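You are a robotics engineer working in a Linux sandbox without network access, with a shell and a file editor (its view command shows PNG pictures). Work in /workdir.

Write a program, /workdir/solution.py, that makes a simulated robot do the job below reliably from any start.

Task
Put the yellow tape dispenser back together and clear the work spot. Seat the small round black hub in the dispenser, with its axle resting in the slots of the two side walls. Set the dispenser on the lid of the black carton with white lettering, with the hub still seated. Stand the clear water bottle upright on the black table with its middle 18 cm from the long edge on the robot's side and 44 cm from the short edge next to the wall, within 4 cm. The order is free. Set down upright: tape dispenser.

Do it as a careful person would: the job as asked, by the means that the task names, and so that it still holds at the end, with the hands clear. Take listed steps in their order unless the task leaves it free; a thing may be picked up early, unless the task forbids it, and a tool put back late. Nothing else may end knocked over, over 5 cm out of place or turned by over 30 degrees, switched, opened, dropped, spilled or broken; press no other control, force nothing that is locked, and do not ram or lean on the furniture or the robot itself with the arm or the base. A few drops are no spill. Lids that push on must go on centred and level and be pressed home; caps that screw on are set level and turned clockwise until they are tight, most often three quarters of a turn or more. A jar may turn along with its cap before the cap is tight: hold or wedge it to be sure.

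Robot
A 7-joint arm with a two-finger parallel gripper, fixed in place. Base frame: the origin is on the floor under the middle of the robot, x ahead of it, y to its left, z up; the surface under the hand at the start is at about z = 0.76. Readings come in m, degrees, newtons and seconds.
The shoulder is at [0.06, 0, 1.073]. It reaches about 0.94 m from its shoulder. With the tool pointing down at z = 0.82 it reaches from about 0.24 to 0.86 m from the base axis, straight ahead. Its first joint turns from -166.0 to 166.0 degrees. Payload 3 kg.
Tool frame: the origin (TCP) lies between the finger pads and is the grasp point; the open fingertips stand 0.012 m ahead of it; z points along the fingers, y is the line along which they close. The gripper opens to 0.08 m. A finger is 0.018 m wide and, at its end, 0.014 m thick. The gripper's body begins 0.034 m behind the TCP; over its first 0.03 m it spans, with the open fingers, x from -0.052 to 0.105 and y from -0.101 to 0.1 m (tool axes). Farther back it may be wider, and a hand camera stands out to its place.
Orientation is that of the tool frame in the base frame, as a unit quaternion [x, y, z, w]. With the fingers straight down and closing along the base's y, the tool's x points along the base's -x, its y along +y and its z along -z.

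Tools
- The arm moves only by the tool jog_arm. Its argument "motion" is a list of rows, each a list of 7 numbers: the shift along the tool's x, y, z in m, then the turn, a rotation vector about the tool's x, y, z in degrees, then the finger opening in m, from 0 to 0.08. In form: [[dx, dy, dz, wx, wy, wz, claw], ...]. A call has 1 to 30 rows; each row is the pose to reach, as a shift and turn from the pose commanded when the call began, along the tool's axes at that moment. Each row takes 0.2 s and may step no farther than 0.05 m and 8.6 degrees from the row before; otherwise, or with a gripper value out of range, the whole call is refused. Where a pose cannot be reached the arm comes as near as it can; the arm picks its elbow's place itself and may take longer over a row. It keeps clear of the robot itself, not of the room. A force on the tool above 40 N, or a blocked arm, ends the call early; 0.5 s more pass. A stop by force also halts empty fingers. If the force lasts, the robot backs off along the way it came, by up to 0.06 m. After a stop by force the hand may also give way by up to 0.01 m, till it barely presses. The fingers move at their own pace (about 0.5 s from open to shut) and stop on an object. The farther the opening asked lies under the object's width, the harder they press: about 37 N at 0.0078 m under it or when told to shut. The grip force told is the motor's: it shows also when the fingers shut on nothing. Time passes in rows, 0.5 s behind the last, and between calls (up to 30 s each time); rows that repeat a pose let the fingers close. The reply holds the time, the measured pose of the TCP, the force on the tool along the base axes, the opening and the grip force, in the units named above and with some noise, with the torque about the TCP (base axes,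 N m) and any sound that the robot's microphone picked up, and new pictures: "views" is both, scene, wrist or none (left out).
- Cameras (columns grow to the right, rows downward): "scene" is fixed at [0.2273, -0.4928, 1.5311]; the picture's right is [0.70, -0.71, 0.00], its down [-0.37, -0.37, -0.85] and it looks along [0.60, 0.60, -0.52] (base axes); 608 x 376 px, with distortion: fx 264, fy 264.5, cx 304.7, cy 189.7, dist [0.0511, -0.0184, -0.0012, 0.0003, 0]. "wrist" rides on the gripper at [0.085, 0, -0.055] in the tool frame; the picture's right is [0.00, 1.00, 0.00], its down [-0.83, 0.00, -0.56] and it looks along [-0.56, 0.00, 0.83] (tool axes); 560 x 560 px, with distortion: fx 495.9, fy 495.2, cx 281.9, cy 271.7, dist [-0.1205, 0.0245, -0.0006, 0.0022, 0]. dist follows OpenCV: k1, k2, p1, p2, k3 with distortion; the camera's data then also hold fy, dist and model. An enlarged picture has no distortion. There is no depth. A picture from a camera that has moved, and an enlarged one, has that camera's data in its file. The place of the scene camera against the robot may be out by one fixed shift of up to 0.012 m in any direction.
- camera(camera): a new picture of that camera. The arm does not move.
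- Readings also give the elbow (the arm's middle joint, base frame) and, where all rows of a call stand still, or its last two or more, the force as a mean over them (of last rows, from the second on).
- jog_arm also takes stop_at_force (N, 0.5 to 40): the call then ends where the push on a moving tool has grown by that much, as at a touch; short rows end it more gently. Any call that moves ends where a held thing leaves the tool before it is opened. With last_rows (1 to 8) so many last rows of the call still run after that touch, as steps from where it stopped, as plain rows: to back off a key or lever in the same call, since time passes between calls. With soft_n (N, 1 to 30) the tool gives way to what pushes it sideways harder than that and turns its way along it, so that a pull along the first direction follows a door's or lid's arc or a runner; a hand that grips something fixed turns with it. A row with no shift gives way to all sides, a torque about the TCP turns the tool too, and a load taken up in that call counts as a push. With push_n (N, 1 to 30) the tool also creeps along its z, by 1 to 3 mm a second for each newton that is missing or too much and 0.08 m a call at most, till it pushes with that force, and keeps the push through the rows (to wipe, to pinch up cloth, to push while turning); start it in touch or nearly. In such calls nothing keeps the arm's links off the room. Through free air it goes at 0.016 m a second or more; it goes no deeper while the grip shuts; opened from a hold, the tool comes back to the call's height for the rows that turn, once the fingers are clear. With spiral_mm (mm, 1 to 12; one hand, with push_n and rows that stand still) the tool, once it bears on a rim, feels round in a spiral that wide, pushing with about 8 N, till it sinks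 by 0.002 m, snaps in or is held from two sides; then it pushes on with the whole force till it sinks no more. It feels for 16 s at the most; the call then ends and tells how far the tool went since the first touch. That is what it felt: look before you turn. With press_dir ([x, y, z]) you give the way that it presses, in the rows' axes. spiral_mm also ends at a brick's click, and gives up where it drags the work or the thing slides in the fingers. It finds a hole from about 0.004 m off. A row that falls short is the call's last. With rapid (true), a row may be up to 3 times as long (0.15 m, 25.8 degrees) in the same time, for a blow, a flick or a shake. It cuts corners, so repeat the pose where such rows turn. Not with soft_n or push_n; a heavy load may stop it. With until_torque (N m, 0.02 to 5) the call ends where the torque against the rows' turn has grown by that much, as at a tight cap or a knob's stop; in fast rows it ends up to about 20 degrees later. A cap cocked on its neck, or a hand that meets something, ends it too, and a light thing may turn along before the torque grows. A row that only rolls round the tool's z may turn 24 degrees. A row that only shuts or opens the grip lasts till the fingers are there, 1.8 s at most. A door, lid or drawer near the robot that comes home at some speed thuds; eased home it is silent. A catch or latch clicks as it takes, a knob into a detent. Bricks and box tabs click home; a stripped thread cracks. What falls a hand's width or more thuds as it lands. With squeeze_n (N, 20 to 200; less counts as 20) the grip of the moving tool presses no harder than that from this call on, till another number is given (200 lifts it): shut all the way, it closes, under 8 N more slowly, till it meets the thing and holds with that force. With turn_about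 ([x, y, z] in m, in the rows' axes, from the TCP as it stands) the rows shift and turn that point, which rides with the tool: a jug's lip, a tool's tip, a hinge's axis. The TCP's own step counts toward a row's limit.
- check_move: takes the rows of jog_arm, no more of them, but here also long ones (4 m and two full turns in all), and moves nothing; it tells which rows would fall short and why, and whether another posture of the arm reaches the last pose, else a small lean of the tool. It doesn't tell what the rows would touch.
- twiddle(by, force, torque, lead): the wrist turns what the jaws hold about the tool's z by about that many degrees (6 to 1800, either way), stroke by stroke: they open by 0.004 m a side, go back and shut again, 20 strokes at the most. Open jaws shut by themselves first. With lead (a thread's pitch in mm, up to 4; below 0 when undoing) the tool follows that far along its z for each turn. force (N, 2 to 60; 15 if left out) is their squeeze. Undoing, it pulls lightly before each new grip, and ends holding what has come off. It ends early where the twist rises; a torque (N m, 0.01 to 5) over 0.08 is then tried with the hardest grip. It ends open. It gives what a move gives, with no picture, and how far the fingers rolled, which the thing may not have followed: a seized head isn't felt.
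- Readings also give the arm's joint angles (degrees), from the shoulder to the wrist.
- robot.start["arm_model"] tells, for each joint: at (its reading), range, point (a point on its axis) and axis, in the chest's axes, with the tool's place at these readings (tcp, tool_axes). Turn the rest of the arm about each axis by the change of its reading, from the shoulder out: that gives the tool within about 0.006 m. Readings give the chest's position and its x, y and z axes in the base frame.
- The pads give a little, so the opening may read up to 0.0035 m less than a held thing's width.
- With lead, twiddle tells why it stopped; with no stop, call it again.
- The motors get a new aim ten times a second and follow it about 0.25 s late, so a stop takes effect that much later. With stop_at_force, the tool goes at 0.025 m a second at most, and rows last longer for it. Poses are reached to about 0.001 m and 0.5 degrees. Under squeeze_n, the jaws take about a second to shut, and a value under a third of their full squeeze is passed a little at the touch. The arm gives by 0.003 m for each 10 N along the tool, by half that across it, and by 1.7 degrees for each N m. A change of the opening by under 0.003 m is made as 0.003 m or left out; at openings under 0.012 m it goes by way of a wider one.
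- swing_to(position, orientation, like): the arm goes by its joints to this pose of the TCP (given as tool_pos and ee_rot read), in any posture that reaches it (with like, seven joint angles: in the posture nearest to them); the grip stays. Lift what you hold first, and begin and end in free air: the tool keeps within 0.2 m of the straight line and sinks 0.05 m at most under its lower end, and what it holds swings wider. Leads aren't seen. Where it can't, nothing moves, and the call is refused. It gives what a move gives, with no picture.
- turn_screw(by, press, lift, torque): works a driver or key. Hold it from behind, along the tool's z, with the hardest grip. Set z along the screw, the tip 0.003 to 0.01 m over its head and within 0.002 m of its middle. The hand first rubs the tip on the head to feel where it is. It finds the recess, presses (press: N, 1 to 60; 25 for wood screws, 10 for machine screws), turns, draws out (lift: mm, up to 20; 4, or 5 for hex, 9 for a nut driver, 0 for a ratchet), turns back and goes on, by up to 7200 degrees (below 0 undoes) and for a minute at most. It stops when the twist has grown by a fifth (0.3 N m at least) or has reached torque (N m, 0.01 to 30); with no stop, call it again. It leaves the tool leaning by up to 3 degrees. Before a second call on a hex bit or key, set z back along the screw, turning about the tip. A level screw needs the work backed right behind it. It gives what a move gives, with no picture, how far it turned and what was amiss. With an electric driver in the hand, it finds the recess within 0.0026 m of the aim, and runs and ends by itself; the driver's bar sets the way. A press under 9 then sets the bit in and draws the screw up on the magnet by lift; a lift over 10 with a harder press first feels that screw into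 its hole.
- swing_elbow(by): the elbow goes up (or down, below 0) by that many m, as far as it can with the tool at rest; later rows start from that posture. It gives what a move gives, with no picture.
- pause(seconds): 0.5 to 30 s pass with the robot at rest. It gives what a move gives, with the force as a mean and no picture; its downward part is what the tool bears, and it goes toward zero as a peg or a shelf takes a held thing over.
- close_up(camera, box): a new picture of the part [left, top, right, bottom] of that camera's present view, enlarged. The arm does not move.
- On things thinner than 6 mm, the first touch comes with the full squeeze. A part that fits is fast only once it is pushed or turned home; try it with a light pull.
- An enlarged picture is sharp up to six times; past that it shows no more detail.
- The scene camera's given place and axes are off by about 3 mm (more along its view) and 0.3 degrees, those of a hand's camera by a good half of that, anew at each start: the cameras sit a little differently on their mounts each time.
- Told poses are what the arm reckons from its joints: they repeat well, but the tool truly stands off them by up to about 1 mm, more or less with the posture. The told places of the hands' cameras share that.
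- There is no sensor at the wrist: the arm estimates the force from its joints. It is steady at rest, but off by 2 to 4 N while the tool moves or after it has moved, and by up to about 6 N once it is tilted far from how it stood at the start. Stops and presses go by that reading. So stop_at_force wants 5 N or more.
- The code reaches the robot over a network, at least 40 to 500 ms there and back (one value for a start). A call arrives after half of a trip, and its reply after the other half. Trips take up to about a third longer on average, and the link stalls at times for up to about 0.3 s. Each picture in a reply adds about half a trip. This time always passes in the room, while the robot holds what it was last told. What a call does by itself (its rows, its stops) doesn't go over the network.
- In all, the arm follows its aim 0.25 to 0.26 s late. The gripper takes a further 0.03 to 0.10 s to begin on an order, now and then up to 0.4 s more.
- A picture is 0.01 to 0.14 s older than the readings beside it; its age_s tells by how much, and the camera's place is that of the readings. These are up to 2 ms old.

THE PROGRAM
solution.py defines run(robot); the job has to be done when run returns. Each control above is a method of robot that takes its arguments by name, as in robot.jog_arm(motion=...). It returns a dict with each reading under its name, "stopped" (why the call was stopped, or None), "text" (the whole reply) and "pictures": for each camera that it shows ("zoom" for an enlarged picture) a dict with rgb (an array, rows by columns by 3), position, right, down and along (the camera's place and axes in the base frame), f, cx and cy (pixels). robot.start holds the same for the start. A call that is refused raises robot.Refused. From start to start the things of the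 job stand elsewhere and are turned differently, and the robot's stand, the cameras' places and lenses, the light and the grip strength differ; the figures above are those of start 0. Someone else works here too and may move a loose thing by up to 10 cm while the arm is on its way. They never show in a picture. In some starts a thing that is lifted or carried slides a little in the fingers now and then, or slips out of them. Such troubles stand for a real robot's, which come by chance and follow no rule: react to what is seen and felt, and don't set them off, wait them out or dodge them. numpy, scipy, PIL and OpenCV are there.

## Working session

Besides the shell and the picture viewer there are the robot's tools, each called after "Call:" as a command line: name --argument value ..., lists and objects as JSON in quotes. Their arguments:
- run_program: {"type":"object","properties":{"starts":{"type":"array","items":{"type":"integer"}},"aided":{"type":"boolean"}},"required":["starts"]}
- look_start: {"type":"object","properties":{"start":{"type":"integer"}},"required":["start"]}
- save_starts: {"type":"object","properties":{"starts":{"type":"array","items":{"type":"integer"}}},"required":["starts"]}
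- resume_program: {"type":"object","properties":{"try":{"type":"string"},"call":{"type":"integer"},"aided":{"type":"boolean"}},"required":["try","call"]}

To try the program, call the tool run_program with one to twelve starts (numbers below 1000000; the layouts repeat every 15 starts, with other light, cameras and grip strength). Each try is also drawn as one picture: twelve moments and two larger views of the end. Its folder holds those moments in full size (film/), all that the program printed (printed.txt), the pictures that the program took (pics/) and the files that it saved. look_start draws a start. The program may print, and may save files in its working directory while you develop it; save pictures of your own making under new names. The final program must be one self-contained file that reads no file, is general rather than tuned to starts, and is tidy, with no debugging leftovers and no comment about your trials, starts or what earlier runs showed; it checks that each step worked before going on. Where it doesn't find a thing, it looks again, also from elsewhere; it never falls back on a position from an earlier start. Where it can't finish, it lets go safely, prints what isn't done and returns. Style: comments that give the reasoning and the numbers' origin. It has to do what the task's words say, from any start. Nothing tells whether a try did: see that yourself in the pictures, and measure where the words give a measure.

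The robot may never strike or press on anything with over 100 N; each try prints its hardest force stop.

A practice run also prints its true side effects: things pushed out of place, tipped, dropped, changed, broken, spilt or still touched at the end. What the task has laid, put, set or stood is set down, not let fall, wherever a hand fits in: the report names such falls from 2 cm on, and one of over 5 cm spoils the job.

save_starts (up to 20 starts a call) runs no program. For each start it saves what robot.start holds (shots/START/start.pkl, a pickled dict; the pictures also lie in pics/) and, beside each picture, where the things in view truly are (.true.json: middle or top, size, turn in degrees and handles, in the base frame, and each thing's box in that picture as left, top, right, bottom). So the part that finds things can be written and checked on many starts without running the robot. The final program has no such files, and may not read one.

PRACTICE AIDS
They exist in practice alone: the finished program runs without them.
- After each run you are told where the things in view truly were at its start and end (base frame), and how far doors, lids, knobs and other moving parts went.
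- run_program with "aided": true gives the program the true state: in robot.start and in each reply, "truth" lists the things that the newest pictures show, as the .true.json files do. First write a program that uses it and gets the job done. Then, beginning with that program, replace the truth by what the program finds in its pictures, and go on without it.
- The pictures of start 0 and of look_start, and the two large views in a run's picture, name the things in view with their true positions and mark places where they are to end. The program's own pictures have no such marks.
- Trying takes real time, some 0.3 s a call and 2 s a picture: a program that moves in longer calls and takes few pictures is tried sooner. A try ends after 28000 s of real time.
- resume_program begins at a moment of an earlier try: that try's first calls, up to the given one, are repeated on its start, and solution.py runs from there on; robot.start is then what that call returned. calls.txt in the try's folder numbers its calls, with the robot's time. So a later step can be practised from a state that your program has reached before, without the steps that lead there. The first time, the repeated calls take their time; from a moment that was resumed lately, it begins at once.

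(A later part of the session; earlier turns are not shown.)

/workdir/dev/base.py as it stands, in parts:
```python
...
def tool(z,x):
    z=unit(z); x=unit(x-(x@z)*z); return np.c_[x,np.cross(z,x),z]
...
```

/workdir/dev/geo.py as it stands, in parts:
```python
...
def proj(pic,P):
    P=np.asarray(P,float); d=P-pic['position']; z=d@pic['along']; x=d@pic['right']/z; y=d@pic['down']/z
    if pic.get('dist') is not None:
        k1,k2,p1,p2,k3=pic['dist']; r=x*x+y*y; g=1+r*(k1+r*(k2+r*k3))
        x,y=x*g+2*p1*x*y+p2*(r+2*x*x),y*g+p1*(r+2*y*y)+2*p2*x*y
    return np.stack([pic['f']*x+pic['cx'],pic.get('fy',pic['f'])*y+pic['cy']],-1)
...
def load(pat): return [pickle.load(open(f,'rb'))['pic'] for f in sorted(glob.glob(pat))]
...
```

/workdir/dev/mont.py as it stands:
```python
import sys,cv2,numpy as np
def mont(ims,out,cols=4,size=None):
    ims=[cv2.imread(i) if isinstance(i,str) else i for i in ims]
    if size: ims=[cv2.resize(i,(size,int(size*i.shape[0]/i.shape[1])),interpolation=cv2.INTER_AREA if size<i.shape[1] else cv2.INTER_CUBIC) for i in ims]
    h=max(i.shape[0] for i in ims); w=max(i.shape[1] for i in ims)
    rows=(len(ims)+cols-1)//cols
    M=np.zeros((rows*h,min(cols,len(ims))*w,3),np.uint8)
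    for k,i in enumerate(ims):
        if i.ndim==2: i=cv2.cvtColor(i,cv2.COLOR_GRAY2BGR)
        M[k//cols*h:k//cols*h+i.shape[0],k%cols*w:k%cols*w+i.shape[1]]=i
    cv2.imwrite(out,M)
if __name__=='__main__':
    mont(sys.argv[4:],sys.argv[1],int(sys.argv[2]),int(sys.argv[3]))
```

View /workdir/v/m.png

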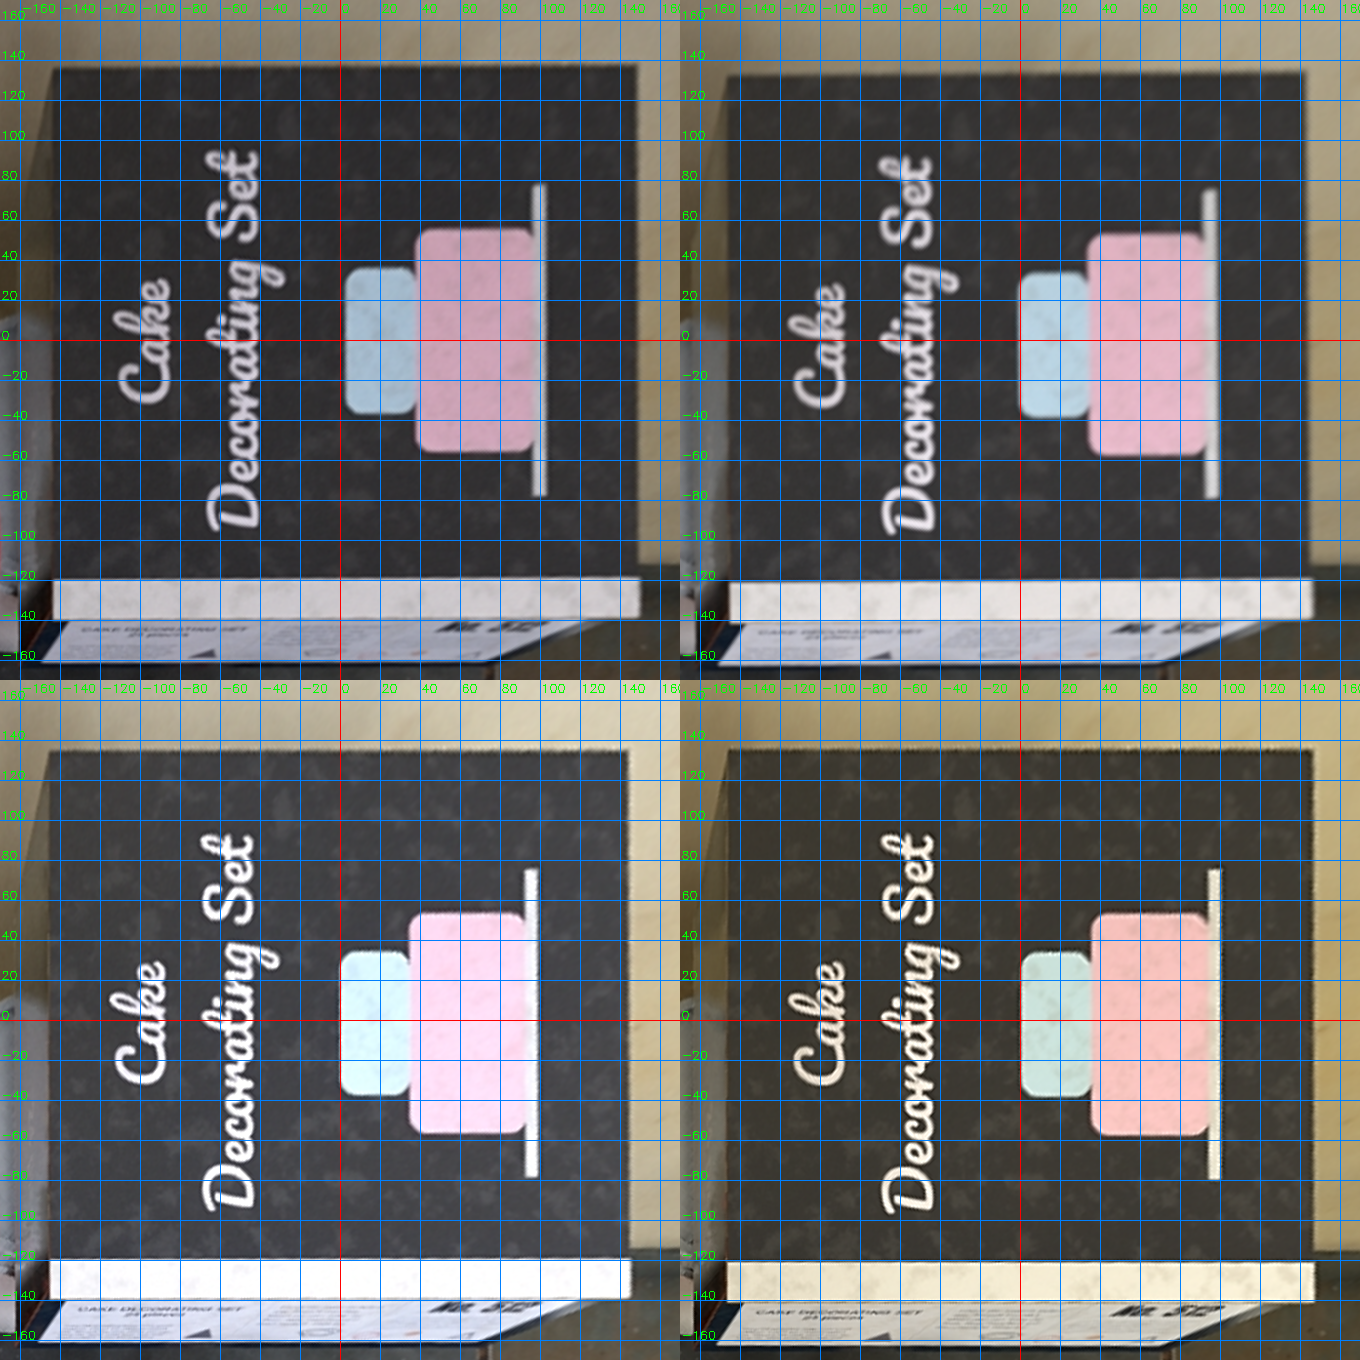

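```bash
mkdir -p /workdir/src && cd /workdir && cat > src/10_geom.py <<'E'
import cv2
import numpy as np
from scipy.ndimage import map_coordinates
from scipy.spatial.transform import Rotation

MM = 0.001
X, Y, Z = np.eye(3)
TABLE_Z = 0.76          # height of the surface, as given with the robot
TABLE_WIDTH = 0.77      # measured, as are the sizes of the things below
BOTTLE_GOAL = (0.18, 0.44)  # from the near long edge and from the short edge at the wall


class Setback(Exception):
    """A step did not work; the job looks at the scene anew and goes on from what it finds."""


# ---------------------------------------------------------------- geometry

def unit(v):
    return v / (np.linalg.norm(v, axis=-1, keepdims=True) + 1e-12)


def turn(axis, degrees):
    return Rotation.from_rotvec(unit(np.asarray(axis, float)) * np.radians(degrees)).as_matrix()


def heading(degrees):
    return turn(Z, degrees)[:, 0]


def bearing(v):
    return np.degrees(np.arctan2(v[1], v[0]))


def angle(a, b):
    return np.degrees(np.arccos(np.clip(unit(a) @ unit(b), -1, 1)))


def axes_from(z, x):
    """Right-handed axes with this z, and with x as near to the given one as it can be."""
    z = unit(z)
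    x = unit(x - (x @ z) * z)
    return np.c_[x, np.cross(z, x), z]


def grid(*ranges):
    return np.stack(np.meshgrid(*ranges, indexing="ij"), -1).astype(float)


def ring(count):
    a = np.linspace(0, 2 * np.pi, count, endpoint=False)
    return np.c_[np.cos(a), np.sin(a), 0 * a]


class Pose:
    """A frame. Called with points in its own axes, it gives them in the outer ones."""

    def __init__(self, at, axes=np.eye(3)):
        self.at, self.axes = np.array(at, float), axes
        self.x, self.y, self.z = axes.T

    def __call__(self, points):
        return np.asarray(points) @ self.axes.T + self.at

    def __matmul__(self, inner):
        return Pose(self(inner.at), self.axes @ inner.axes)

    def local(self, points):
        return (points - self.at) @ self.axes

    def inverse(self):
        return Pose(-self.at @ self.axes, self.axes.T)

    def shifted(self, shift):
        return Pose(self.at + shift, self.axes)

    def twisted(self, twist):
        """Shifted by twist[:3], and turned about its own origin by the vector twist[3:]."""
        return Pose(self.at + twist[:3], Rotation.from_rotvec(twist[3:]).as_matrix() @ self.axes)

    def twist_to(self, other):
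        return np.r_[other.at - self.at, Rotation.from_matrix(other.axes @ self.axes.T).as_rotvec()]

    def near(self, other, metres, degrees):
        twist = self.twist_to(other)
        return np.linalg.norm(twist[:3]) < metres and np.degrees(np.linalg.norm(twist[3:])) < degrees

E
cat > src/20_vision.py <<'E'

# ---------------------------------------------------------------- pictures

# The colour measures are ratios or wide margins, so the light's cast does not matter.
CHANNELS = {
    "grey": lambda r, g, b: np.log((r + g + b) / 3 + 8),
    "yellow": lambda r, g, b: np.clip((np.minimum(r, g) - 1.2 * b) / (r + 25), 0, None),
    "purple": lambda r, g, b: np.log((np.minimum(r, b) + 8) / (g + 8)),
    "red": lambda r, g, b: np.log((r + 8) / (np.maximum(g, b) + 8)),
    "bluish": lambda r, g, b: np.log((b + 8) / ((r + g) / 2 + 8)),
    "coloured": lambda r, g, b: np.log((np.max([r, g, b], 0) + 8) / (np.min([r, g, b], 0) + 8)),
}
# Corners of a finger, from its pad outward and from the tip back to the gripper's body.
FINGER = MM * np.array([(x, y, z) for x in (-12, 12) for y, z in ((-1, 14), (17, 14), (-1, -34), (34, -34))])


class Picture:
    """A picture of the hand camera, with the parts that the fingers cover marked as hidden."""

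    def __init__(self, data, tool, gap, mount_error):
        self.rgb = np.asarray(data["rgb"], np.float32)
        self.tool = tool
        self.camera = Pose(data["position"], np.c_[data["right"], data["down"], data["along"]])
        self.f = data["f"]
        self.lens = np.array([[self.f, 0, data["cx"]], [0, data.get("fy", self.f), data["cy"]], [0, 0, 1]])
        self.distortion = np.array(data.get("dist", np.zeros(5)), float)
        self.channels = {}
        self.correct(mount_error)
        self.hidden = np.pad(np.zeros(np.subtract(self.rgb.shape[:2], 4), np.uint8), 2, constant_values=1)
        for side in (1, -1):
            self.paint(self.hidden, tool((FINGER + gap / 2 * Y) * [1, side, 1]))

    def correct(self, mount_error):
        """Moves the camera by a twist given in the tool's axes."""
        self.camera = self.camera.twisted((mount_error.reshape(2, 3) @ self.tool.axes.T).ravel())
        self.eye = self.camera.at

    def channel(self, name, blur=0.8):
        if (name, blur) not in self.channels:
            self.channels[name, blur] = CHANNELS[name](*cv2.split(cv2.GaussianBlur(self.rgb, (0, 0), blur)))
        return self.channels[name, blur]

    def pixels(self, points):
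        local = self.camera.local(points)
        # The lens model holds only near the field of view; points beyond are kept outside the picture.
        x, y = np.moveaxis(np.clip(local[..., :2] / np.maximum(local[..., 2:], 1e-4), -0.9, 0.9), -1, 0)
        k1, k2, p1, p2, k3 = self.distortion
        r = x * x + y * y
        radial = 1 + r * (k1 + r * (k2 + r * k3))
        bent = np.stack([x * radial + 2 * p1 * x * y + p2 * (r + 2 * x * x),
                         y * radial + 2 * p2 * x * y + p1 * (r + 2 * y * y)], -1)
        return bent * np.diag(self.lens)[:2] + self.lens[:2, 2]

    def rays(self, pixels):
        flat = cv2.undistortPoints(np.reshape(pixels, (-1, 1, 2)).astype(float), self.lens, self.distortion)
        return unit(np.insert(flat.reshape(np.shape(pixels)), 2, 1, -1) @ self.camera.axes.T)

    def on_plane(self, pixels, height):
        rays = self.rays(pixels)
        return self.eye + rays * (height - self.eye[2]) / np.minimum(rays[..., 2:], -0.05)

    def sample(self, image, points):
        """The image's values at these points in the room, and whether they are in view."""
        where = np.moveaxis(self.pixels(points)[..., ::-1], -1, 0)
        return map_coordinates(image, where, order=1), map_coordinates(self.hidden, where, order=0, cval=1) == 0

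    def paint(self, mask, corners):
        """Fills the outline of a convex body into a mask of any resolution."""
        pixels = self.pixels(corners) * len(mask) / len(self.rgb)
        cv2.fillConvexPoly(mask, cv2.convexHull((16 * pixels).astype(np.int32)), 1, shift=4)

    def blobs(self, mask, least):
        """Pixel lists of a mask's connected parts, the largest first."""
        _, labels, stats, _ = cv2.connectedComponentsWithStats((mask & (self.hidden == 0)).astype(np.uint8))
        areas = stats[1:, cv2.CC_STAT_AREA]
        return [np.argwhere(labels == k + 1)[:, ::-1] for k in np.argsort(-areas)[:25] if areas[k] >= least]

    def edges(self, model, points, normals, reach):
        """For each model point: the way along its normal to the strongest edge within reach,
        whether there is such an edge, and whether the point is in view."""
        steps = np.linspace(-1, 1, 25)[:, None] * (reach + 2.5 * self.pixel_size(points))
        profile, seen = self.sample(self.channel(model.channel), points + steps[..., None] * normals)
        slope = profile[:-4] - profile[4:]
        slope = slope if model.falls_outward else np.abs(slope)
        peak, each = slope.argmax(0), np.arange(len(points))
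        inner = np.clip(peak, 1, len(slope) - 2)
        before, at, after = (slope[inner + k, each] for k in (-1, 0, 1))
        fraction = 0.5 * (before - after) / np.minimum(before - 2 * at + after, -1e-6)
        way = steps[inner + 2, each] + np.clip(fraction, -1, 1) * (steps[1] - steps[0])
        seen = seen.all(0)
        return way, seen & (peak == inner) & (at > model.contrast), seen

    def pixel_size(self, points):
        return np.linalg.norm(points - self.eye, axis=-1) / self.f


def outline(model, pose, picture):
    points, normals = model.edges(pose.local(picture.eye))
    return pose(points), normals @ pose.axes.T


def slack(xy=0.0, z=0.0, tilt=0.0, yaw=0.0):
    """How far a fit may stray from its first guess (metres and degrees, one sigma, base axes)."""
    return np.r_[xy, xy, z, np.radians([tilt, tilt, yaw])] + 1e-6


def fit(model, guess, pictures, loose, reaches, mount_loose=slack()):
    """Draws the model's outline onto the edges in the pictures (Gauss-Newton, with a search that
    narrows through the reaches, in mm). Gives the pose, the share of the outline in view that lies
    on an edge, and the error of the camera's mount, as far as that was left loose."""
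    pose, mount = guess, np.zeros(6)
    stiffness = 1 / np.r_[loose, mount_loose] ** 2
    for reach in reaches:
        normal_matrix, pull = np.diag(stiffness), -stiffness * np.r_[guess.twist_to(pose), mount]
        hits = in_view = 0
        for picture in pictures:
            points, normals = outline(model, pose, picture)
            way, found, seen = picture.edges(model, points, normals, reach * MM)
            noise = 0.3 * MM + picture.pixel_size(points)
            weight = found / (noise ** 2 + (way * noise / (noise + reach * MM / 4)) ** 2 * 4)
            rows = np.c_[normals, np.cross(points - pose.at, normals), -normals @ picture.tool.axes,
                         -np.cross(points - picture.eye, normals) @ picture.tool.axes]
            normal_matrix += rows.T @ (rows * weight[:, None])
            pull += rows.T @ (weight * way)
            hits, in_view = hits + (found & (np.abs(way) < 1.3 * noise)).sum(), in_view + seen.sum()
        step = np.linalg.solve(normal_matrix, pull)
        pose, mount = pose.twisted(step[:6]), mount + step[6:]
        for picture in pictures:
            picture.correct(step[6:])
    return pose, hits / max(in_view, 30), mount


def line_edges(corners, eye, spacing):
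    """Points along straight edges (pairs of corners), with their normals across the line of sight."""
    counts = np.maximum(1, np.linalg.norm(corners[:, 1] - corners[:, 0], axis=1) // spacing).astype(int)
    share = np.concatenate([(np.arange(n) + 0.5) / n for n in counts])[:, None]
    start, end = np.repeat(corners, counts, 0).swapaxes(0, 1)
    return start + share * (end - start), unit(np.cross(start - eye, end - eye))


# ---------------------------------------------------------------- the dispenser

def mirrored(points):
    return MM * np.array([(u, side * v, z) for u, v, z in points for side in (1, -1)])


class Dispenser:
    """Frame: origin under the middle of the base, x toward the cutter, z up. The shape was
    measured from outlines in many views: convex parts, each the hull of balls of 3 mm radius."""
    channel, falls_outward, contrast = "yellow", True, 0.08
    ROUNDING = 3 * MM
    WALL = MM * np.array([(u, side, z) for u, v, z in (
        (-95.3, 23.5, 57.8), (-88.5, 29.2, 69.4), (-81.6, 28.6, 75.6), (-69.4, 26.3, 81.7),
        (-54.9, 24.8, 84.1), (-35.7, 25.0, 82.2), (-14.8, 24.7, 79.0), (4.7, 24.9, 74.5),
        (25.6, 26.3, 67.8), (-86.9, 32.1, 56.9)) for side in (v, 18)])
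    PARTS = [
        WALL, WALL * [1, -1, 1],
        mirrored([(-103.7, 27.2, 5.7), (-96.6, 35.2, 5.1), (-91.6, 37.9, 5.4), (96.7, 37.9, 5.2),
                  (100.9, 35.5, 5.0)]),                                                      # foot
        mirrored([(-100.8, 25.0, 8.7), (-94.0, 31.9, 8.0), (-87.8, 34.5, 7.9), (97.4, 36.9, 8.7),
                  (100.1, 35.9, 7.6), (98.7, 28.3, 48.0), (-94.7, 25.5, 59.4), (-88.0, 31.4, 59.5),
                  (56.8, 28.4, 56.4), (25.3, 25.7, 67.8)]),                                  # body
        mirrored([(65.1, 27.4, 57.4), (96.0, 27.6, 50.3), (82.3, 16.7, 96.6), (93.9, 17.2, 93.9)]),
        mirrored([(83.8, 18.7, 95.6), (98.6, 19.3, 95.9), (86.0, 19.5, 102.1), (98.4, 19.4, 102.0)]),
    ]
    FOOT = mirrored([(-104, 41, 0), (104, 41, 0)])
    MIDDLE = 45 * MM * Z
    SEAT = MM * np.array([-33.4, 0, 72.5])      # middle of the hub with its axle down in the slots

    @classmethod
    def edges(cls, eye):
        sight = axes_from(cls.MIDDLE - eye, np.array([0.3, 0.5, 0.8]))
        sides = []
        for part in cls.PARTS:
            seen = (part - eye) @ sight
            hull = cv2.convexHull(np.float32(seen[:, :2] / seen[:, 2:]), clockwise=True, returnPoints=False)
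            sides.append(line_edges(part[np.c_[hull, np.roll(hull, -1)]], eye, 3 * MM))
        points, normals = (np.vstack(column) for column in zip(*sides))
        # A point is on the outline of the whole if it lies inside no part's cone of sight.
        outer = np.all([((points - eye) @ faces.T).max(1) > -1e-6 for _, faces in sides], 0)
        return (points + cls.ROUNDING * normals)[outer], normals[outer]


def match_dispenser(picture, blob, resting):
    """Tries each resting pose on a yellow blob, sliding it until the centroids meet.
    Gives the poses with the overlap of their outlines, the best first."""
    shrink = 4
    in_view = picture.hidden[::shrink, ::shrink] == 0
    target = np.zeros(picture.hidden.shape, np.uint8)
    target[blob[:, 1], blob[:, 0]] = 1
    cv2.drawContours(target, cv2.findContours(target, cv2.RETR_EXTERNAL, cv2.CHAIN_APPROX_SIMPLE)[0], -1, 1, -1)
    target = (target[::shrink, ::shrink] > 0) & in_view
    matches = []
    for pose in resting:
        middle = pose(Dispenser.MIDDLE)
        aim = picture.on_plane(shrink * np.argwhere(target).mean(0)[::-1], middle[2])
        for _ in range(4):
            pose = pose.shifted(aim - middle)
            drawn = np.zeros(target.shape, np.uint8)
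            for part in Dispenser.PARTS:
                picture.paint(drawn, pose(part))
            drawn = (drawn > 0) & in_view
            if not drawn.any():
                break
            middle = picture.on_plane(shrink * np.argwhere(drawn).mean(0)[::-1], middle[2])
        matches.append(((drawn & target).sum() / (drawn | target).sum(), pose))
    return sorted(matches, key=lambda match: -match[0])


def spot_dispenser(pictures, heights):
    """The dispenser's pose on a surface at one of these heights, or None."""
    resting = [Pose(height * Z, turn(Z, yaw)) for height in heights for yaw in range(0, 360, 15)]
    blobs = [(picture, blob) for picture in pictures
             for blob in picture.blobs((picture.channel("yellow") > 0.3) & (picture.channel("red") < 0.6), 1200)[:2]]
    best, best_share = None, 0.55
    for picture, blob in sorted(blobs, key=lambda pair: -len(pair[1]))[:3]:
        for overlap, guess in match_dispenser(picture, blob, resting)[:5]:
            if overlap > 0.6:
                pose, share, _ = fit(Dispenser, guess, [picture], slack(xy=0.03, z=MM, yaw=20), (14, 10, 6, 4, 2, 2))
                if share > best_share:
                    best, best_share = pose, share
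    return best


# ---------------------------------------------------------------- the hub

class Hub:
    """Frame: origin in the middle, z along the axle. Both faces show the same circles."""
    channel, falls_outward, contrast = "grey", False, 0.03
    RADIUS = 37.5 * MM
    # Radius and height of rim, inner ring, boss and axle end, and the points taken on each.
    CIRCLES = ((36.9, 13.5, 72), (32.8, 13.5, 72), (22.1, 9.6, 48), (19.9, 9.6, 48), (7.1, 15.0, 24), (2.9, 21.5, 12))
    BODY = np.vstack([ring(24) * 40 * MM + side * 15 * MM * Z for side in (1, -1)])
    # Lying, it rests on one end of the axle and on the rim.
    LYING_HEIGHT, LYING_TILT = 21.2 * MM, 12.8

    @classmethod
    def edges(cls, eye):
        spokes = np.vstack([ring(count) for _, _, count in cls.CIRCLES])
        radius, height = MM * np.repeat(np.array(cls.CIRCLES)[:, :2], [c[2] for c in cls.CIRCLES], 0).T
        points = radius[:, None] * spokes + np.sign(eye[2]) * height[:, None] * Z
        return points, unit(np.cross(np.cross(Z, spokes), points - eye))


def match_hub(pictures, guesses, shifts, loose):
    """The circles lie too close together for a fit to find them from afar, so each guess is first
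    tried at each shift; the best few are then fitted. Gives the pose and its share of edges."""
    tried = []
    for guess in guesses:
        score = 0
        for picture in pictures:
            points, normals = (column[::2] for column in outline(Hub, guess, picture))
            grey = picture.channel("grey", max(0.8, round(0.6 * MM / picture.pixel_size(guess.at), 1)))
            (a, seen_a), (b, seen_b) = (picture.sample(grey, points + shifts[:, None] + side * MM * normals)
                                        for side in (0.8, -0.8))
            score = score + (np.minimum(np.abs(a - b), 0.2) * seen_a * seen_b).sum(1)
        tried.append((score.max(), guess.shifted(shifts[score.argmax()])))
    tried.sort(key=lambda pair: -pair[0])
    return max((fit(Hub, guess, pictures, loose, (1.5, 1.2, 0.8, 0.6))[:2] for _, guess in tried[:3]),
               key=lambda pair: pair[1])


def dark_discs(pictures, middle, span):
    """Places on the table, within span of the middle, that are darker over the hub's width than
    all round it; the darkest first."""
    cell = 3 * MM
    ground = grid(*(np.arange(m - span, m + span, cell) for m in middle[:2]), [TABLE_Z + 0.028])[:, :, 0]
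    disc = cv2.getStructuringElement(cv2.MORPH_ELLIPSE, (21, 21)).astype(np.float32)
    around = np.round(ring(8)[:, :2] * 0.055 / cell).astype(int)
    total, count = np.zeros((2, *ground.shape[:2]))
    for picture in pictures:
        grey, seen = picture.sample(picture.channel("grey"), ground)
        colour = picture.sample(picture.channel("coloured"), ground)[0]
        inside, tint, whole = (cv2.filter2D(np.float32(image), -1, disc / disc.sum()) for image in (grey, colour, seen))
        smooth = cv2.blur(np.where(seen, grey, inside), (5, 5))
        # The second darkest side counts, as the hub's shadow or a neighbour may darken one.
        darker = np.sort([np.roll(smooth, step, (0, 1)) for step in around], 0)[1] - inside
        total += np.where(whole > 0.97, np.minimum(darker, 0.6) * (tint < 0.3), 0)
        count += whole > 0.97
    score = np.float32(total / (count + 0.3))
    peaks = (score == cv2.dilate(score, disc.astype(np.uint8))) & (score > 0.08)
    return ground[peaks][np.argsort(-score[peaks])]


def spot_lying_hub(picture, place):
    """The pose of a hub that lies at about this place in a close picture, or None."""
    at = np.r_[place[:2], TABLE_Z + Hub.LYING_HEIGHT]
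    guesses = [Pose(at, turn(heading(a), Hub.LYING_TILT)) for a in range(0, 360, 30)]
    shifts = MM * grid(np.arange(-15, 16, 1.5), np.arange(-15, 16, 1.5), [0]).reshape(-1, 3)
    pose, share = match_hub([picture], guesses, shifts, slack(xy=0.01, z=0.3 * MM, tilt=5))
    return pose if share > 0.6 else None


# ---------------------------------------------------------------- the carton

def rectangle(x0, x1, y0, y1):
    corners = MM * np.array([(x0, y0, 0), (x1, y0, 0), (x1, y1, 0), (x0, y1, 0)])
    return np.stack([corners, np.roll(corners, -1, 0)], 1)


class Lid:
    """Frame: origin in the middle of the carton's lid, x from the lettering to the printed cake.
    The lid is black but for the lettering, the cake's two tiers and a white strip along one edge."""
    channel, falls_outward, contrast = "grey", False, 0.08
    HALF = np.array([0.145, 0.1375])
    CAKE_MIDDLE, CAKE_AREA = 56 * MM * X, 8900 * MM ** 2
    LINES = np.vstack([rectangle(-145, 145, -137.5, 137.5), rectangle(-145, 145, -137.5, -118)[2:3],
                       rectangle(35, 93, -55, 55)[::2], rectangle(0, 35, -36, 36)[[0, 2, 3]],
                       rectangle(93, 99, -77, 77)[1:2]])
    BRIGHT = [MM * grid(x, y, [0]).reshape(-1, 3) for x, y in (
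        ((10, 25), (-25, 0, 25)), ((45, 65, 85), (-45, 0, 45)), (range(-120, 121, 40), (-128,)))]
    DARK = [MM * grid(x, y, [0]).reshape(-1, 3) for x, y in (
        ((-15, 15), (-90, -55, 55, 90)), ((50, 75, 120), (-95, 95)), (range(-120, 121, 40), (-106, 112)))]

    @classmethod
    def edges(cls, eye):
        return line_edges(cls.LINES, eye, 6 * MM)


def spot_lid(pictures):
    """Takes each bright blob for the cake: its size then tells the height, and the rest of the
    print, tried at each heading, tells whether it is. Gives the lid's pose, or None."""
    best, best_share = None, 0.55
    for picture in pictures:
        for level in (120, 170):
            bright = np.float32(picture.channel("grey") > np.log(level + 8))
            solid = cv2.morphologyEx(bright, cv2.MORPH_OPEN, np.ones((7, 7))) > 0
            for blob in picture.blobs(solid, 1000):
                shape = picture.on_plane(cv2.convexHull(blob.astype(np.int32))[:, 0], picture.eye[2] - 1)
                moments = cv2.moments(np.float32(shape[:, :2]))
                drop = np.sqrt(Lid.CAKE_AREA / max(moments["m00"], 1e-6))
                below = np.r_[np.array([moments["m10"], moments["m01"]]) / max(moments["m00"], 1e-6) - picture.eye[:2], -1]
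                cake = picture.eye + drop * below
                if not TABLE_Z < cake[2] < TABLE_Z + 0.45:
                    continue
                guesses = [Pose(cake, turn(Z, a)) @ Pose(-Lid.CAKE_MIDDLE) for a in range(0, 360, 6)]
                agree = []
                for patches, value in ((Lid.BRIGHT, 1), (Lid.DARK, 0)):
                    for patch in patches:
                        got, seen = picture.sample(bright, np.array([guess(patch) for guess in guesses]))
                        agree.append(np.where(seen, np.abs(got - value) < 0.5, 0.5).mean(1))
                agree = np.mean(agree, 0)
                if agree.max() > 0.75:
                    pose, share, _ = fit(Lid, guesses[agree.argmax()], [picture], slack(xy=0.03, z=0.03, yaw=8),
                                         (12, 10, 8, 5, 3, 2, 2))
                    if share > best_share:
                        best, best_share = pose, share
    return best


# ---------------------------------------------------------------- bottle, bucket and table

BOTTLE_RADIUS, CAP_HEIGHT, CAP_WIDTH = 0.031, 0.231, 0.031    # the height is that of the cap's middle
BUCKET_RADIUS, BUCKET_RIM, BUCKET_TOP = 0.145, TABLE_Z + 0.265, TABLE_Z + 0.30


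def cap_sightings(picture):
    """Where each round purple blob would be if it were the bottle's cap, judged by its size."""
    places = []
    for blob in picture.blobs(picture.channel("purple") > 0.17, 150):
        hull = cv2.convexHull(blob.astype(np.int32))
        rays = picture.rays(hull[:, 0])
        sight = axes_from(picture.rays(blob.mean(0)), X + Y)
        shape = np.float32(rays @ sight[:, :2] / (rays @ sight[:, 2:]))
        _, widths, _ = cv2.minAreaRect(shape)
        cut_off = cv2.dilate(picture.hidden, np.ones((3, 3)))[blob[:, 1], blob[:, 0]].any()
        if not cut_off and len(blob) > 0.85 * cv2.contourArea(hull) and max(widths) < 1.5 * min(widths):
            places.append(picture.eye + sight[:, 2] * CAP_WIDTH / np.sqrt(widths[0] * widths[1]))
    return places


def spot_caps(pictures, height):
    """Places at this height where a blob has the cap's size; the best fitting first."""
    found = []
    for picture in pictures:
        for place in cap_sightings(picture):
            scale = (height - picture.eye[2]) / (place[2] - picture.eye[2])
            if abs(scale - 1) < 0.18:
                found.append((abs(scale - 1), picture.eye + scale * (place - picture.eye)))
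    return [place for _, place in sorted(found, key=lambda pair: pair[0])]


def triangulate_cap(pictures, guess):
    """The point where the lines of sight to the cap near the guess meet, or None if they don't."""
    across = []
    for picture in pictures:
        places = [place for place in cap_sightings(picture) if np.linalg.norm(place - guess) < 0.06]
        if not places:
            return None
        ray = unit(min(places, key=lambda place: np.linalg.norm(place - guess)) - picture.eye)
        across.append(np.eye(3) - np.outer(ray, ray))
    point = np.linalg.solve(sum(across), sum(a @ picture.eye for a, picture in zip(across, pictures)))
    misses = [np.linalg.norm(a @ (point - picture.eye)) for a, picture in zip(across, pictures)]
    return point if max(misses) < 4 * MM else None


CELL = 4 * MM
GROUND = grid(np.arange(-0.3, 1.2, CELL), np.arange(-1.1, 1.1, CELL), [TABLE_Z])[:, :, 0]


def from_above(pictures, name, height=TABLE_Z):
    """One channel of each picture laid onto a level plane; NaN where that picture doesn't show it."""
    layers = [picture.sample(picture.channel(name), GROUND + (height - TABLE_Z) * Z) for picture in pictures]
    return np.array([np.where(seen, values, np.nan) for values, seen in layers], np.float32)


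def spot_bucket(pictures):
    """The middle of the red bucket: at the height of its rim, only the lid is red from all sides."""
    lid = np.fmin.reduce(from_above(pictures, "red", BUCKET_RIM)) > 0.7
    room = cv2.distanceTransform(lid.astype(np.uint8), cv2.DIST_L2, 5) * CELL
    return GROUND[room > room.max() - CELL].mean(0) if room.max() > 0.6 * BUCKET_RADIUS else None


def spot_near_edge(pictures):
    """The table is a shade bluer than floor and walls. Of all pairs of lines a table's width apart,
    its long edges are the one where that shade sets in and ends. Gives a frame on the near edge,
    with x across the table."""
    slopes = np.array(np.gradient(from_above(pictures, "bluish"), axis=(1, 2)))
    slope = np.moveaxis(np.nansum(slopes, 1) / np.maximum(np.isfinite(slopes).sum(1), 1), 0, -1)
    size = np.linalg.norm(slope, axis=-1)
    points, slope, size = GROUND[size > 0.015][:, :2], slope[size > 0.015], size[size > 0.015]
    best, width = (0, None), round(TABLE_WIDTH / CELL)
    for degrees in np.arange(-90, 90, 0.4):
        across = heading(degrees)[:2]
        along = slope @ across / size
        votes = np.bincount(np.clip(points @ across / CELL + 0.5, 0, 400).astype(int),
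                            np.sign(along) * (np.abs(along) > 0.9), 401)
        votes = np.convolve(votes, (0.5, 1, 0.5), "same")
        score = votes[25:150] - np.convolve(votes, (1, 1, 1), "same")[25 + width:150 + width] / 3
        if score.max() > best[0]:
            best = score.max(), Pose(TABLE_Z * Z + (25 + score.argmax()) * CELL * heading(degrees), turn(Z, degrees))
    return best[1] if best[0] > 100 else None


def spot_wall_end(pictures, edge):
    """Follows a band just inside the near edge to where the dark table gives way to the bright,
    warm wall. Gives the y of that end in the edge's frame, or None."""
    ys = np.arange(-1.2, 1.2, 2 * MM)
    band = edge(grid(np.arange(0.01, 0.07, 0.005), ys, [0])[:, :, 0])
    best = (3, None)
    for side in (1, -1):
        votes = 0
        for picture in pictures:
            (inner, seen_in), (outer, seen_out) = (
                picture.sample(picture.channel("bluish"), band + way * side * 6 * MM * edge.y) for way in (-1, 1))
            dark, bright = (picture.sample(picture.channel("grey"), band + way * side * 6 * MM * edge.y)[0]
                            for way in (-1, 1))
            plain = picture.sample(picture.channel("red"), band + side * 6 * MM * edge.y)[0] < 0.35
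            votes = votes + (seen_in & seen_out & plain & (inner - outer > 0.1) & (bright - dark > 0.15)).sum(0)
        votes = np.convolve(votes * (side * ys > 0), np.ones(5) / 5, "same")
        if votes.max() > best[0]:
            best = votes.max(), ys[votes > 0.9 * votes.max()].mean()
    return best[1]


def bare_ground(pictures):
    """For each cell of GROUND, how far it is to anything that lies on the table. A cell is bare if
    some picture shows it grey and even; things hide other cells from each side, but always their own."""
    bare = np.zeros(GROUND.shape[:2], bool)
    for picture in pictures:
        grey = picture.channel("grey")
        even = np.abs(grey - np.log(cv2.medianBlur(np.uint8(picture.rgb.mean(2)), 21) + 8.0)) < 0.25
        plain = even & (picture.channel("coloured") < 0.35) & (grey < np.log(190))
        value, seen = picture.sample(cv2.erode(np.float32(plain), np.ones((5, 5))), GROUND)
        bare |= seen & (value > 0.5)
    return cv2.distanceTransform(bare.astype(np.uint8), cv2.DIST_L2, 5) * CELL

E
cat > dev/lib.py <<'E'
import glob,json,pickle,time,sys,os
for _f in sorted(glob.glob('/workdir/src/*.py')): exec(compile(open(_f).read(),_f,'exec'))
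from mont import mont
CAM_AXES=np.c_[[0,1,0],[-0.8258,0,-0.564],[-0.564,0,0.8258]]
def load_png(png,gap=0.08,mount=np.zeros(6)):
    d=json.load(open(png[:-4]+'.json')); d={k:(np.array(v,float) if isinstance(v,list) else v) for k,v in d.items()}
    d['rgb']=cv2.imread(png)[...,::-1]; A=np.c_[d['right'],d['down'],d['along']]@CAM_AXES.T; A=Rotation.from_matrix(A).as_matrix()
    return Picture(d,Pose(d['position']-A@[0.085,0,-0.055],A),gap,mount)
def load_run(run): return [load_png(f) for f in sorted(glob.glob(f'{run}/pics/*_wrist.png'))]
def load_pkl(f,gap=0.08,mount=np.zeros(6)):
    d=pickle.load(open(f,'rb')); return Picture(d['pic'],Pose(d['p'],d['R']),gap,mount)
def draw(pic,model=None,pose=None,gain=1.0,reach=1.0):
    im=cv2.convertScaleAbs(pic.rgb[...,::-1],alpha=gain); im[pic.hidden>0]//=2
    if pose is not None:
        P,N=outline(model,pose,pic); way,found,seen=pic.edges(model,P,N,reach*MM); ok=found&(abs(way)<1.3*(0.3*MM+pic.pixel_size(P)))
        for (u,v),o,f in zip(pic.pixels(P),ok,found): cv2.circle(im,(int(u+.5),int(v+.5)),1,(0,255,0) if o else (0,0,255) if f else (255,80,0),-1)
    return im
def show(p): return None if p is None else (np.round(p.at,4).tolist(),round(bearing(p.x),1),round(angle(p.z,Z),1))
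E
cat > dev/t3.py <<'E'
from lib import *
ims=[]
for s in range(15,23):
    P=load_run(f'runs/013_start{s}'); T=pickle.load(open(f'runs/013_start{s}/T.pkl','rb')); S=P[:6]
    h=np.array(T['tape hub']['centre']); A=turn(Z,T['tape hub']['yaw']-120); W=lambda x,y,z:A@np.array([x-0.565,y+0.065,0])+[h[0],h[1],z]
    e=lambda p,q:None if p is None else np.round((np.asarray(p)-q)*1000,1).tolist()
    print('== start',s); t=time.time()
    def lap():
        global t; d=time.time()-t; t=time.time(); return f'{d:.1f}s'
    d=np.array(T['tape dispenser']['centre'])*[1,1,0]+TABLE_Z*Z; yaw=T['tape dispenser']['yaw']-90
    for pics in (S,[P[7]]):
        D=spot_dispenser(pics,[TABLE_Z]); print(' disp',D and (e(D.at,d),round((bearing(D.x)-yaw+180)%360-180,1),round(fit(Dispenser,D,pics[-1:],slack(),(1,))[1],2)),lap())
    c=dark_discs(S,np.array([0.5,0]),0.8); print(' discs',len(c),[e(x,h)[:2] for x in c[:3]],lap())
    c=dark_discs([P[6]],h,0.2); H=spot_lying_hub(P[6],c[0]); print(' hub',len(c),e(c[0],h),H and (e(H.at,h),round(bearing(H.z)-T['tape hub']['yaw']+120),round(angle(H.z,Z),1),round(fit(Hub,H,[P[6]],slack(),(.6,))[1],2)),lap())
    for pics in (S,[P[8]]):
        L=spot_lid(pics); print(' lid',L and (e(L.at,W(.719,.546,1.034)),round(bearing(L.x)-T['tape hub']['yaw']+120,1)),lap())
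    print(' caps',[e(x,W(.722,.361,.991)) for x in spot_caps(P,.991)],'lying',np.round(spot_caps(P,.79),2).tolist(),lap())
    print(' bucket',e(spot_bucket(S),W(.406,.453,.76)),lap())
    E=spot_near_edge(S); c=E.local(W(.225,.6355,.76)); print(' edge',round(c[0]*1000,1),round(bearing(E.x)-T['tape hub']['yaw']+120,1),lap(),[(lambda y:y and round((y-c[1])*1000,1))(spot_wall_end(p,E)) for p in (S,[P[9]])],lap())
    B=bare_ground(S); ims.append(np.clip(B*2000+(B>0)*40,0,255).astype(np.uint8)[::-1,::-1]); print(lap())
mont(ims,'v/m.png',3)
E
python3 dev/t3.py
```

```text
== start 15
 disp ([0.9, 0.0, 2.3], np.float64(-0.3), np.float64(0.0)) 0.4s
 disp ([-1.1, 0.1, 3.4], np.float64(0.0), np.float64(0.94)) 0.1s
 discs 25 [[251.0, -585.0], [-349.0, -612.0], [5.0, 0.0]] 0.8s
 hub 2 [4.0, 1.0, 7.0] ([1.2, -0.7, 0.3], 28, np.float64(12.5), np.float64(0.74)) 0.2s
 lid None 0.2s
 lid ([0.7, 0.0, 2.4], np.float64(0.1)) 0.1s
 caps [[4.4, 2.1, 0.0], [2.7, -0.7, -0.0], [4.9, 0.8, 0.0]] lying [] 0.1s
 bucket [-28.1, -36.3, -0.0] 0.1s
 edge 5.0 0.0 0.3s [np.float64(11.5), np.float64(11.5)] 0.1s
0.2s
== start 16
 disp ([-2.6, -2.6, 0.6], np.float64(0.8), np.float64(0.0)) 0.4s
 disp ([-4.8, -1.4, 4.0], np.float64(-0.5), np.float64(0.63)) 0.1s
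 discs 23 [[284.0, -469.0], [284.0, -472.0], [-13.0, 8.0]] 0.6s
 hub 1 [4.0, 4.0, 7.0] ([0.2, 0.8, 0.4], 33, np.float64(11.5), np.float64(0.79)) 0.2s
 lid None 0.2s
 lid ([-1.9, -2.0, 2.9], np.float64(-0.1)) 0.1s
 caps [[0.0, -2.8, 0.0], [3.1, -0.4, 0.0]] lying [] 0.1s
 bucket [-6.6, -23.9, -0.0] 0.1s
 edge 5.0 0.0 0.2s [np.float64(6.5), np.float64(7.5)] 0.1s
0.2s
== start 17
 disp ([-4.1, 1.4, 1.4], np.float64(2.5), np.float64(0.0)) 0.3s
 disp ([-3.7, -0.7, 1.6], np.float64(1.4), np.float64(0.82)) 0.1s
 discs 19 [[-13.0, 13.0], [470.0, -296.0], [248.0, -578.0]] 0.6s
 hub 1 [4.0, 1.0, 7.0] ([-1.5, -0.3, 0.1], 28, np.float64(13.5), np.float64(0.75)) 0.2s
 lid None 0.2s
 lid ([-0.5, 0.5, -1.5], np.float64(0.3)) 0.1s
 caps [[0.9, -1.6, 0.0], [0.8, 0.4, 0.0]] lying [] 0.1s
 bucket [-1.4, -3.9, -0.0] 0.1s
 edge 5.0 0.0 0.2s [np.float64(5.5), np.float64(7.5)] 0.1s
0.2s
== start 18
 disp ([-3.2, -0.7, 0.1], np.float64(-1.5), np.float64(0.79)) 0.4s
 disp ([-2.8, 1.3, 1.2], np.float64(-0.3), np.float64(0.84)) 0.1s
 discs 14 [[-6.0, 11.0], [825.0, 194.0], [903.0, 377.0]] 0.6s
 hub 1 [1.0, -5.0, 7.0] ([-1.1, 0.4, 0.2], 27, np.float64(13.3), np.float64(0.75)) 0.2s
 lid None 0.2s
 lid ([0.2, -0.6, -0.9], np.float64(-0.3)) 0.1s
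 caps [[-1.6, -1.4, 0.0], [1.9, -0.9, 0.0]] lying [] 0.1s
 bucket [-2.7, -1.7, -0.0] 0.1s
 edge 2.8 -0.2 0.2s [np.float64(8.1), np.float64(8.1)] 0.1s
0.2s
== start 19
 disp ([-5.0, -0.4, 1.3], np.float64(0.1), np.float64(0.0)) 0.4s
 disp ([-4.8, 0.2, 3.2], np.float64(0.0), np.float64(0.98)) 0.1s
 discs 28 [[-24.0, 3.0], [-375.0, -606.0], [-363.0, -681.0]] 0.6s
 hub 2 [1.0, 1.0, 7.0] ([-2.3, 0.3, 0.2], 27, np.float64(13.1), np.float64(0.72)) 0.2s
 lid None 0.1s
 lid None 0.0s
 caps [[0.4, -1.3, 0.0]] lying [] 0.1s
 bucket [1.9, -51.4, 0.0] 0.1s
 edge 7.0 0.0 0.2s [np.float64(7.5), np.float64(7.5)] 0.1s
0.1s
== start 20
 disp ([-5.3, -2.9, -0.0], np.float64(0.6), np.float64(0.0)) 0.3s
 disp ([-4.9, -0.5, 1.2], np.float64(0.3), np.float64(0.93)) 0.1s
 discs 32 [[-13.0, 4.0], [-373.0, -608.0], [242.0, -578.0]] 0.5s
 hub 1 [4.0, 1.0, 7.0] ([-2.0, 0.8, 0.2], 28, np.float64(13.4), np.float64(0.75)) 0.2s
 lid None 0.2s
 lid None 0.0s
 caps [[-1.9, -1.4, 0.0]] lying [] 0.1s
 bucket [-54.9, -4.3, -0.0] 0.1s
 edge 5.0 0.0 0.2s [np.float64(4.5), np.float64(5.5)] 0.1s
0.1s
== start 21
 disp ([-3.9, 1.3, 0.1], np.float64(0.8), np.float64(0.0)) 0.3s
 disp ([-3.3, 0.0, 2.9], np.float64(0.2), np.float64(0.93)) 0.1s
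 discs 24 [[-13.0, 7.0], [470.0, -296.0], [-373.0, -563.0]] 0.4s
 hub 1 [4.0, -2.0, 7.0] ([-0.7, -0.1, 0.1], 29, np.float64(13.4), np.float64(0.76)) 0.1s
 lid None 0.2s
 lid ([-0.2, 1.3, -1.1], np.float64(0.0)) 0.1s
 caps [[-0.2, -0.4, 0.0], [-0.7, -0.4, 0.0]] lying [] 0.1s
 bucket [0.0, -3.0, 0.0] 0.1s
 edge 5.0 0.0 0.2s [np.float64(8.5), np.float64(9.5)] 0.1s
0.1s
== start 22
 disp ([68.1, 49.2, -0.0], np.float64(85.3), np.float64(0.0)) 0.4s
 disp ([-2.9, -2.1, 3.4], np.float64(-0.5), np.float64(0.92)) 0.1s
 discs 69 [[-12.0, 4.0], [-378.0, -623.0], [-375.0, -623.0]] 0.6s
 hub 1 [4.0, -2.0, 7.0] ([-0.3, 0.1, 0.2], 30, np.float64(13.1), np.float64(0.76)) 0.2s
 lid None 0.1s
 lid None 0.0s
 caps [[0.7, -0.7, 0.0], [1.6, -1.3, 0.0]] lying [] 0.1s
 bucket None 0.1s
 edge -1.8 -0.4 0.2s [np.float64(5.6), np.float64(6.6)] 0.1s
0.1s
```

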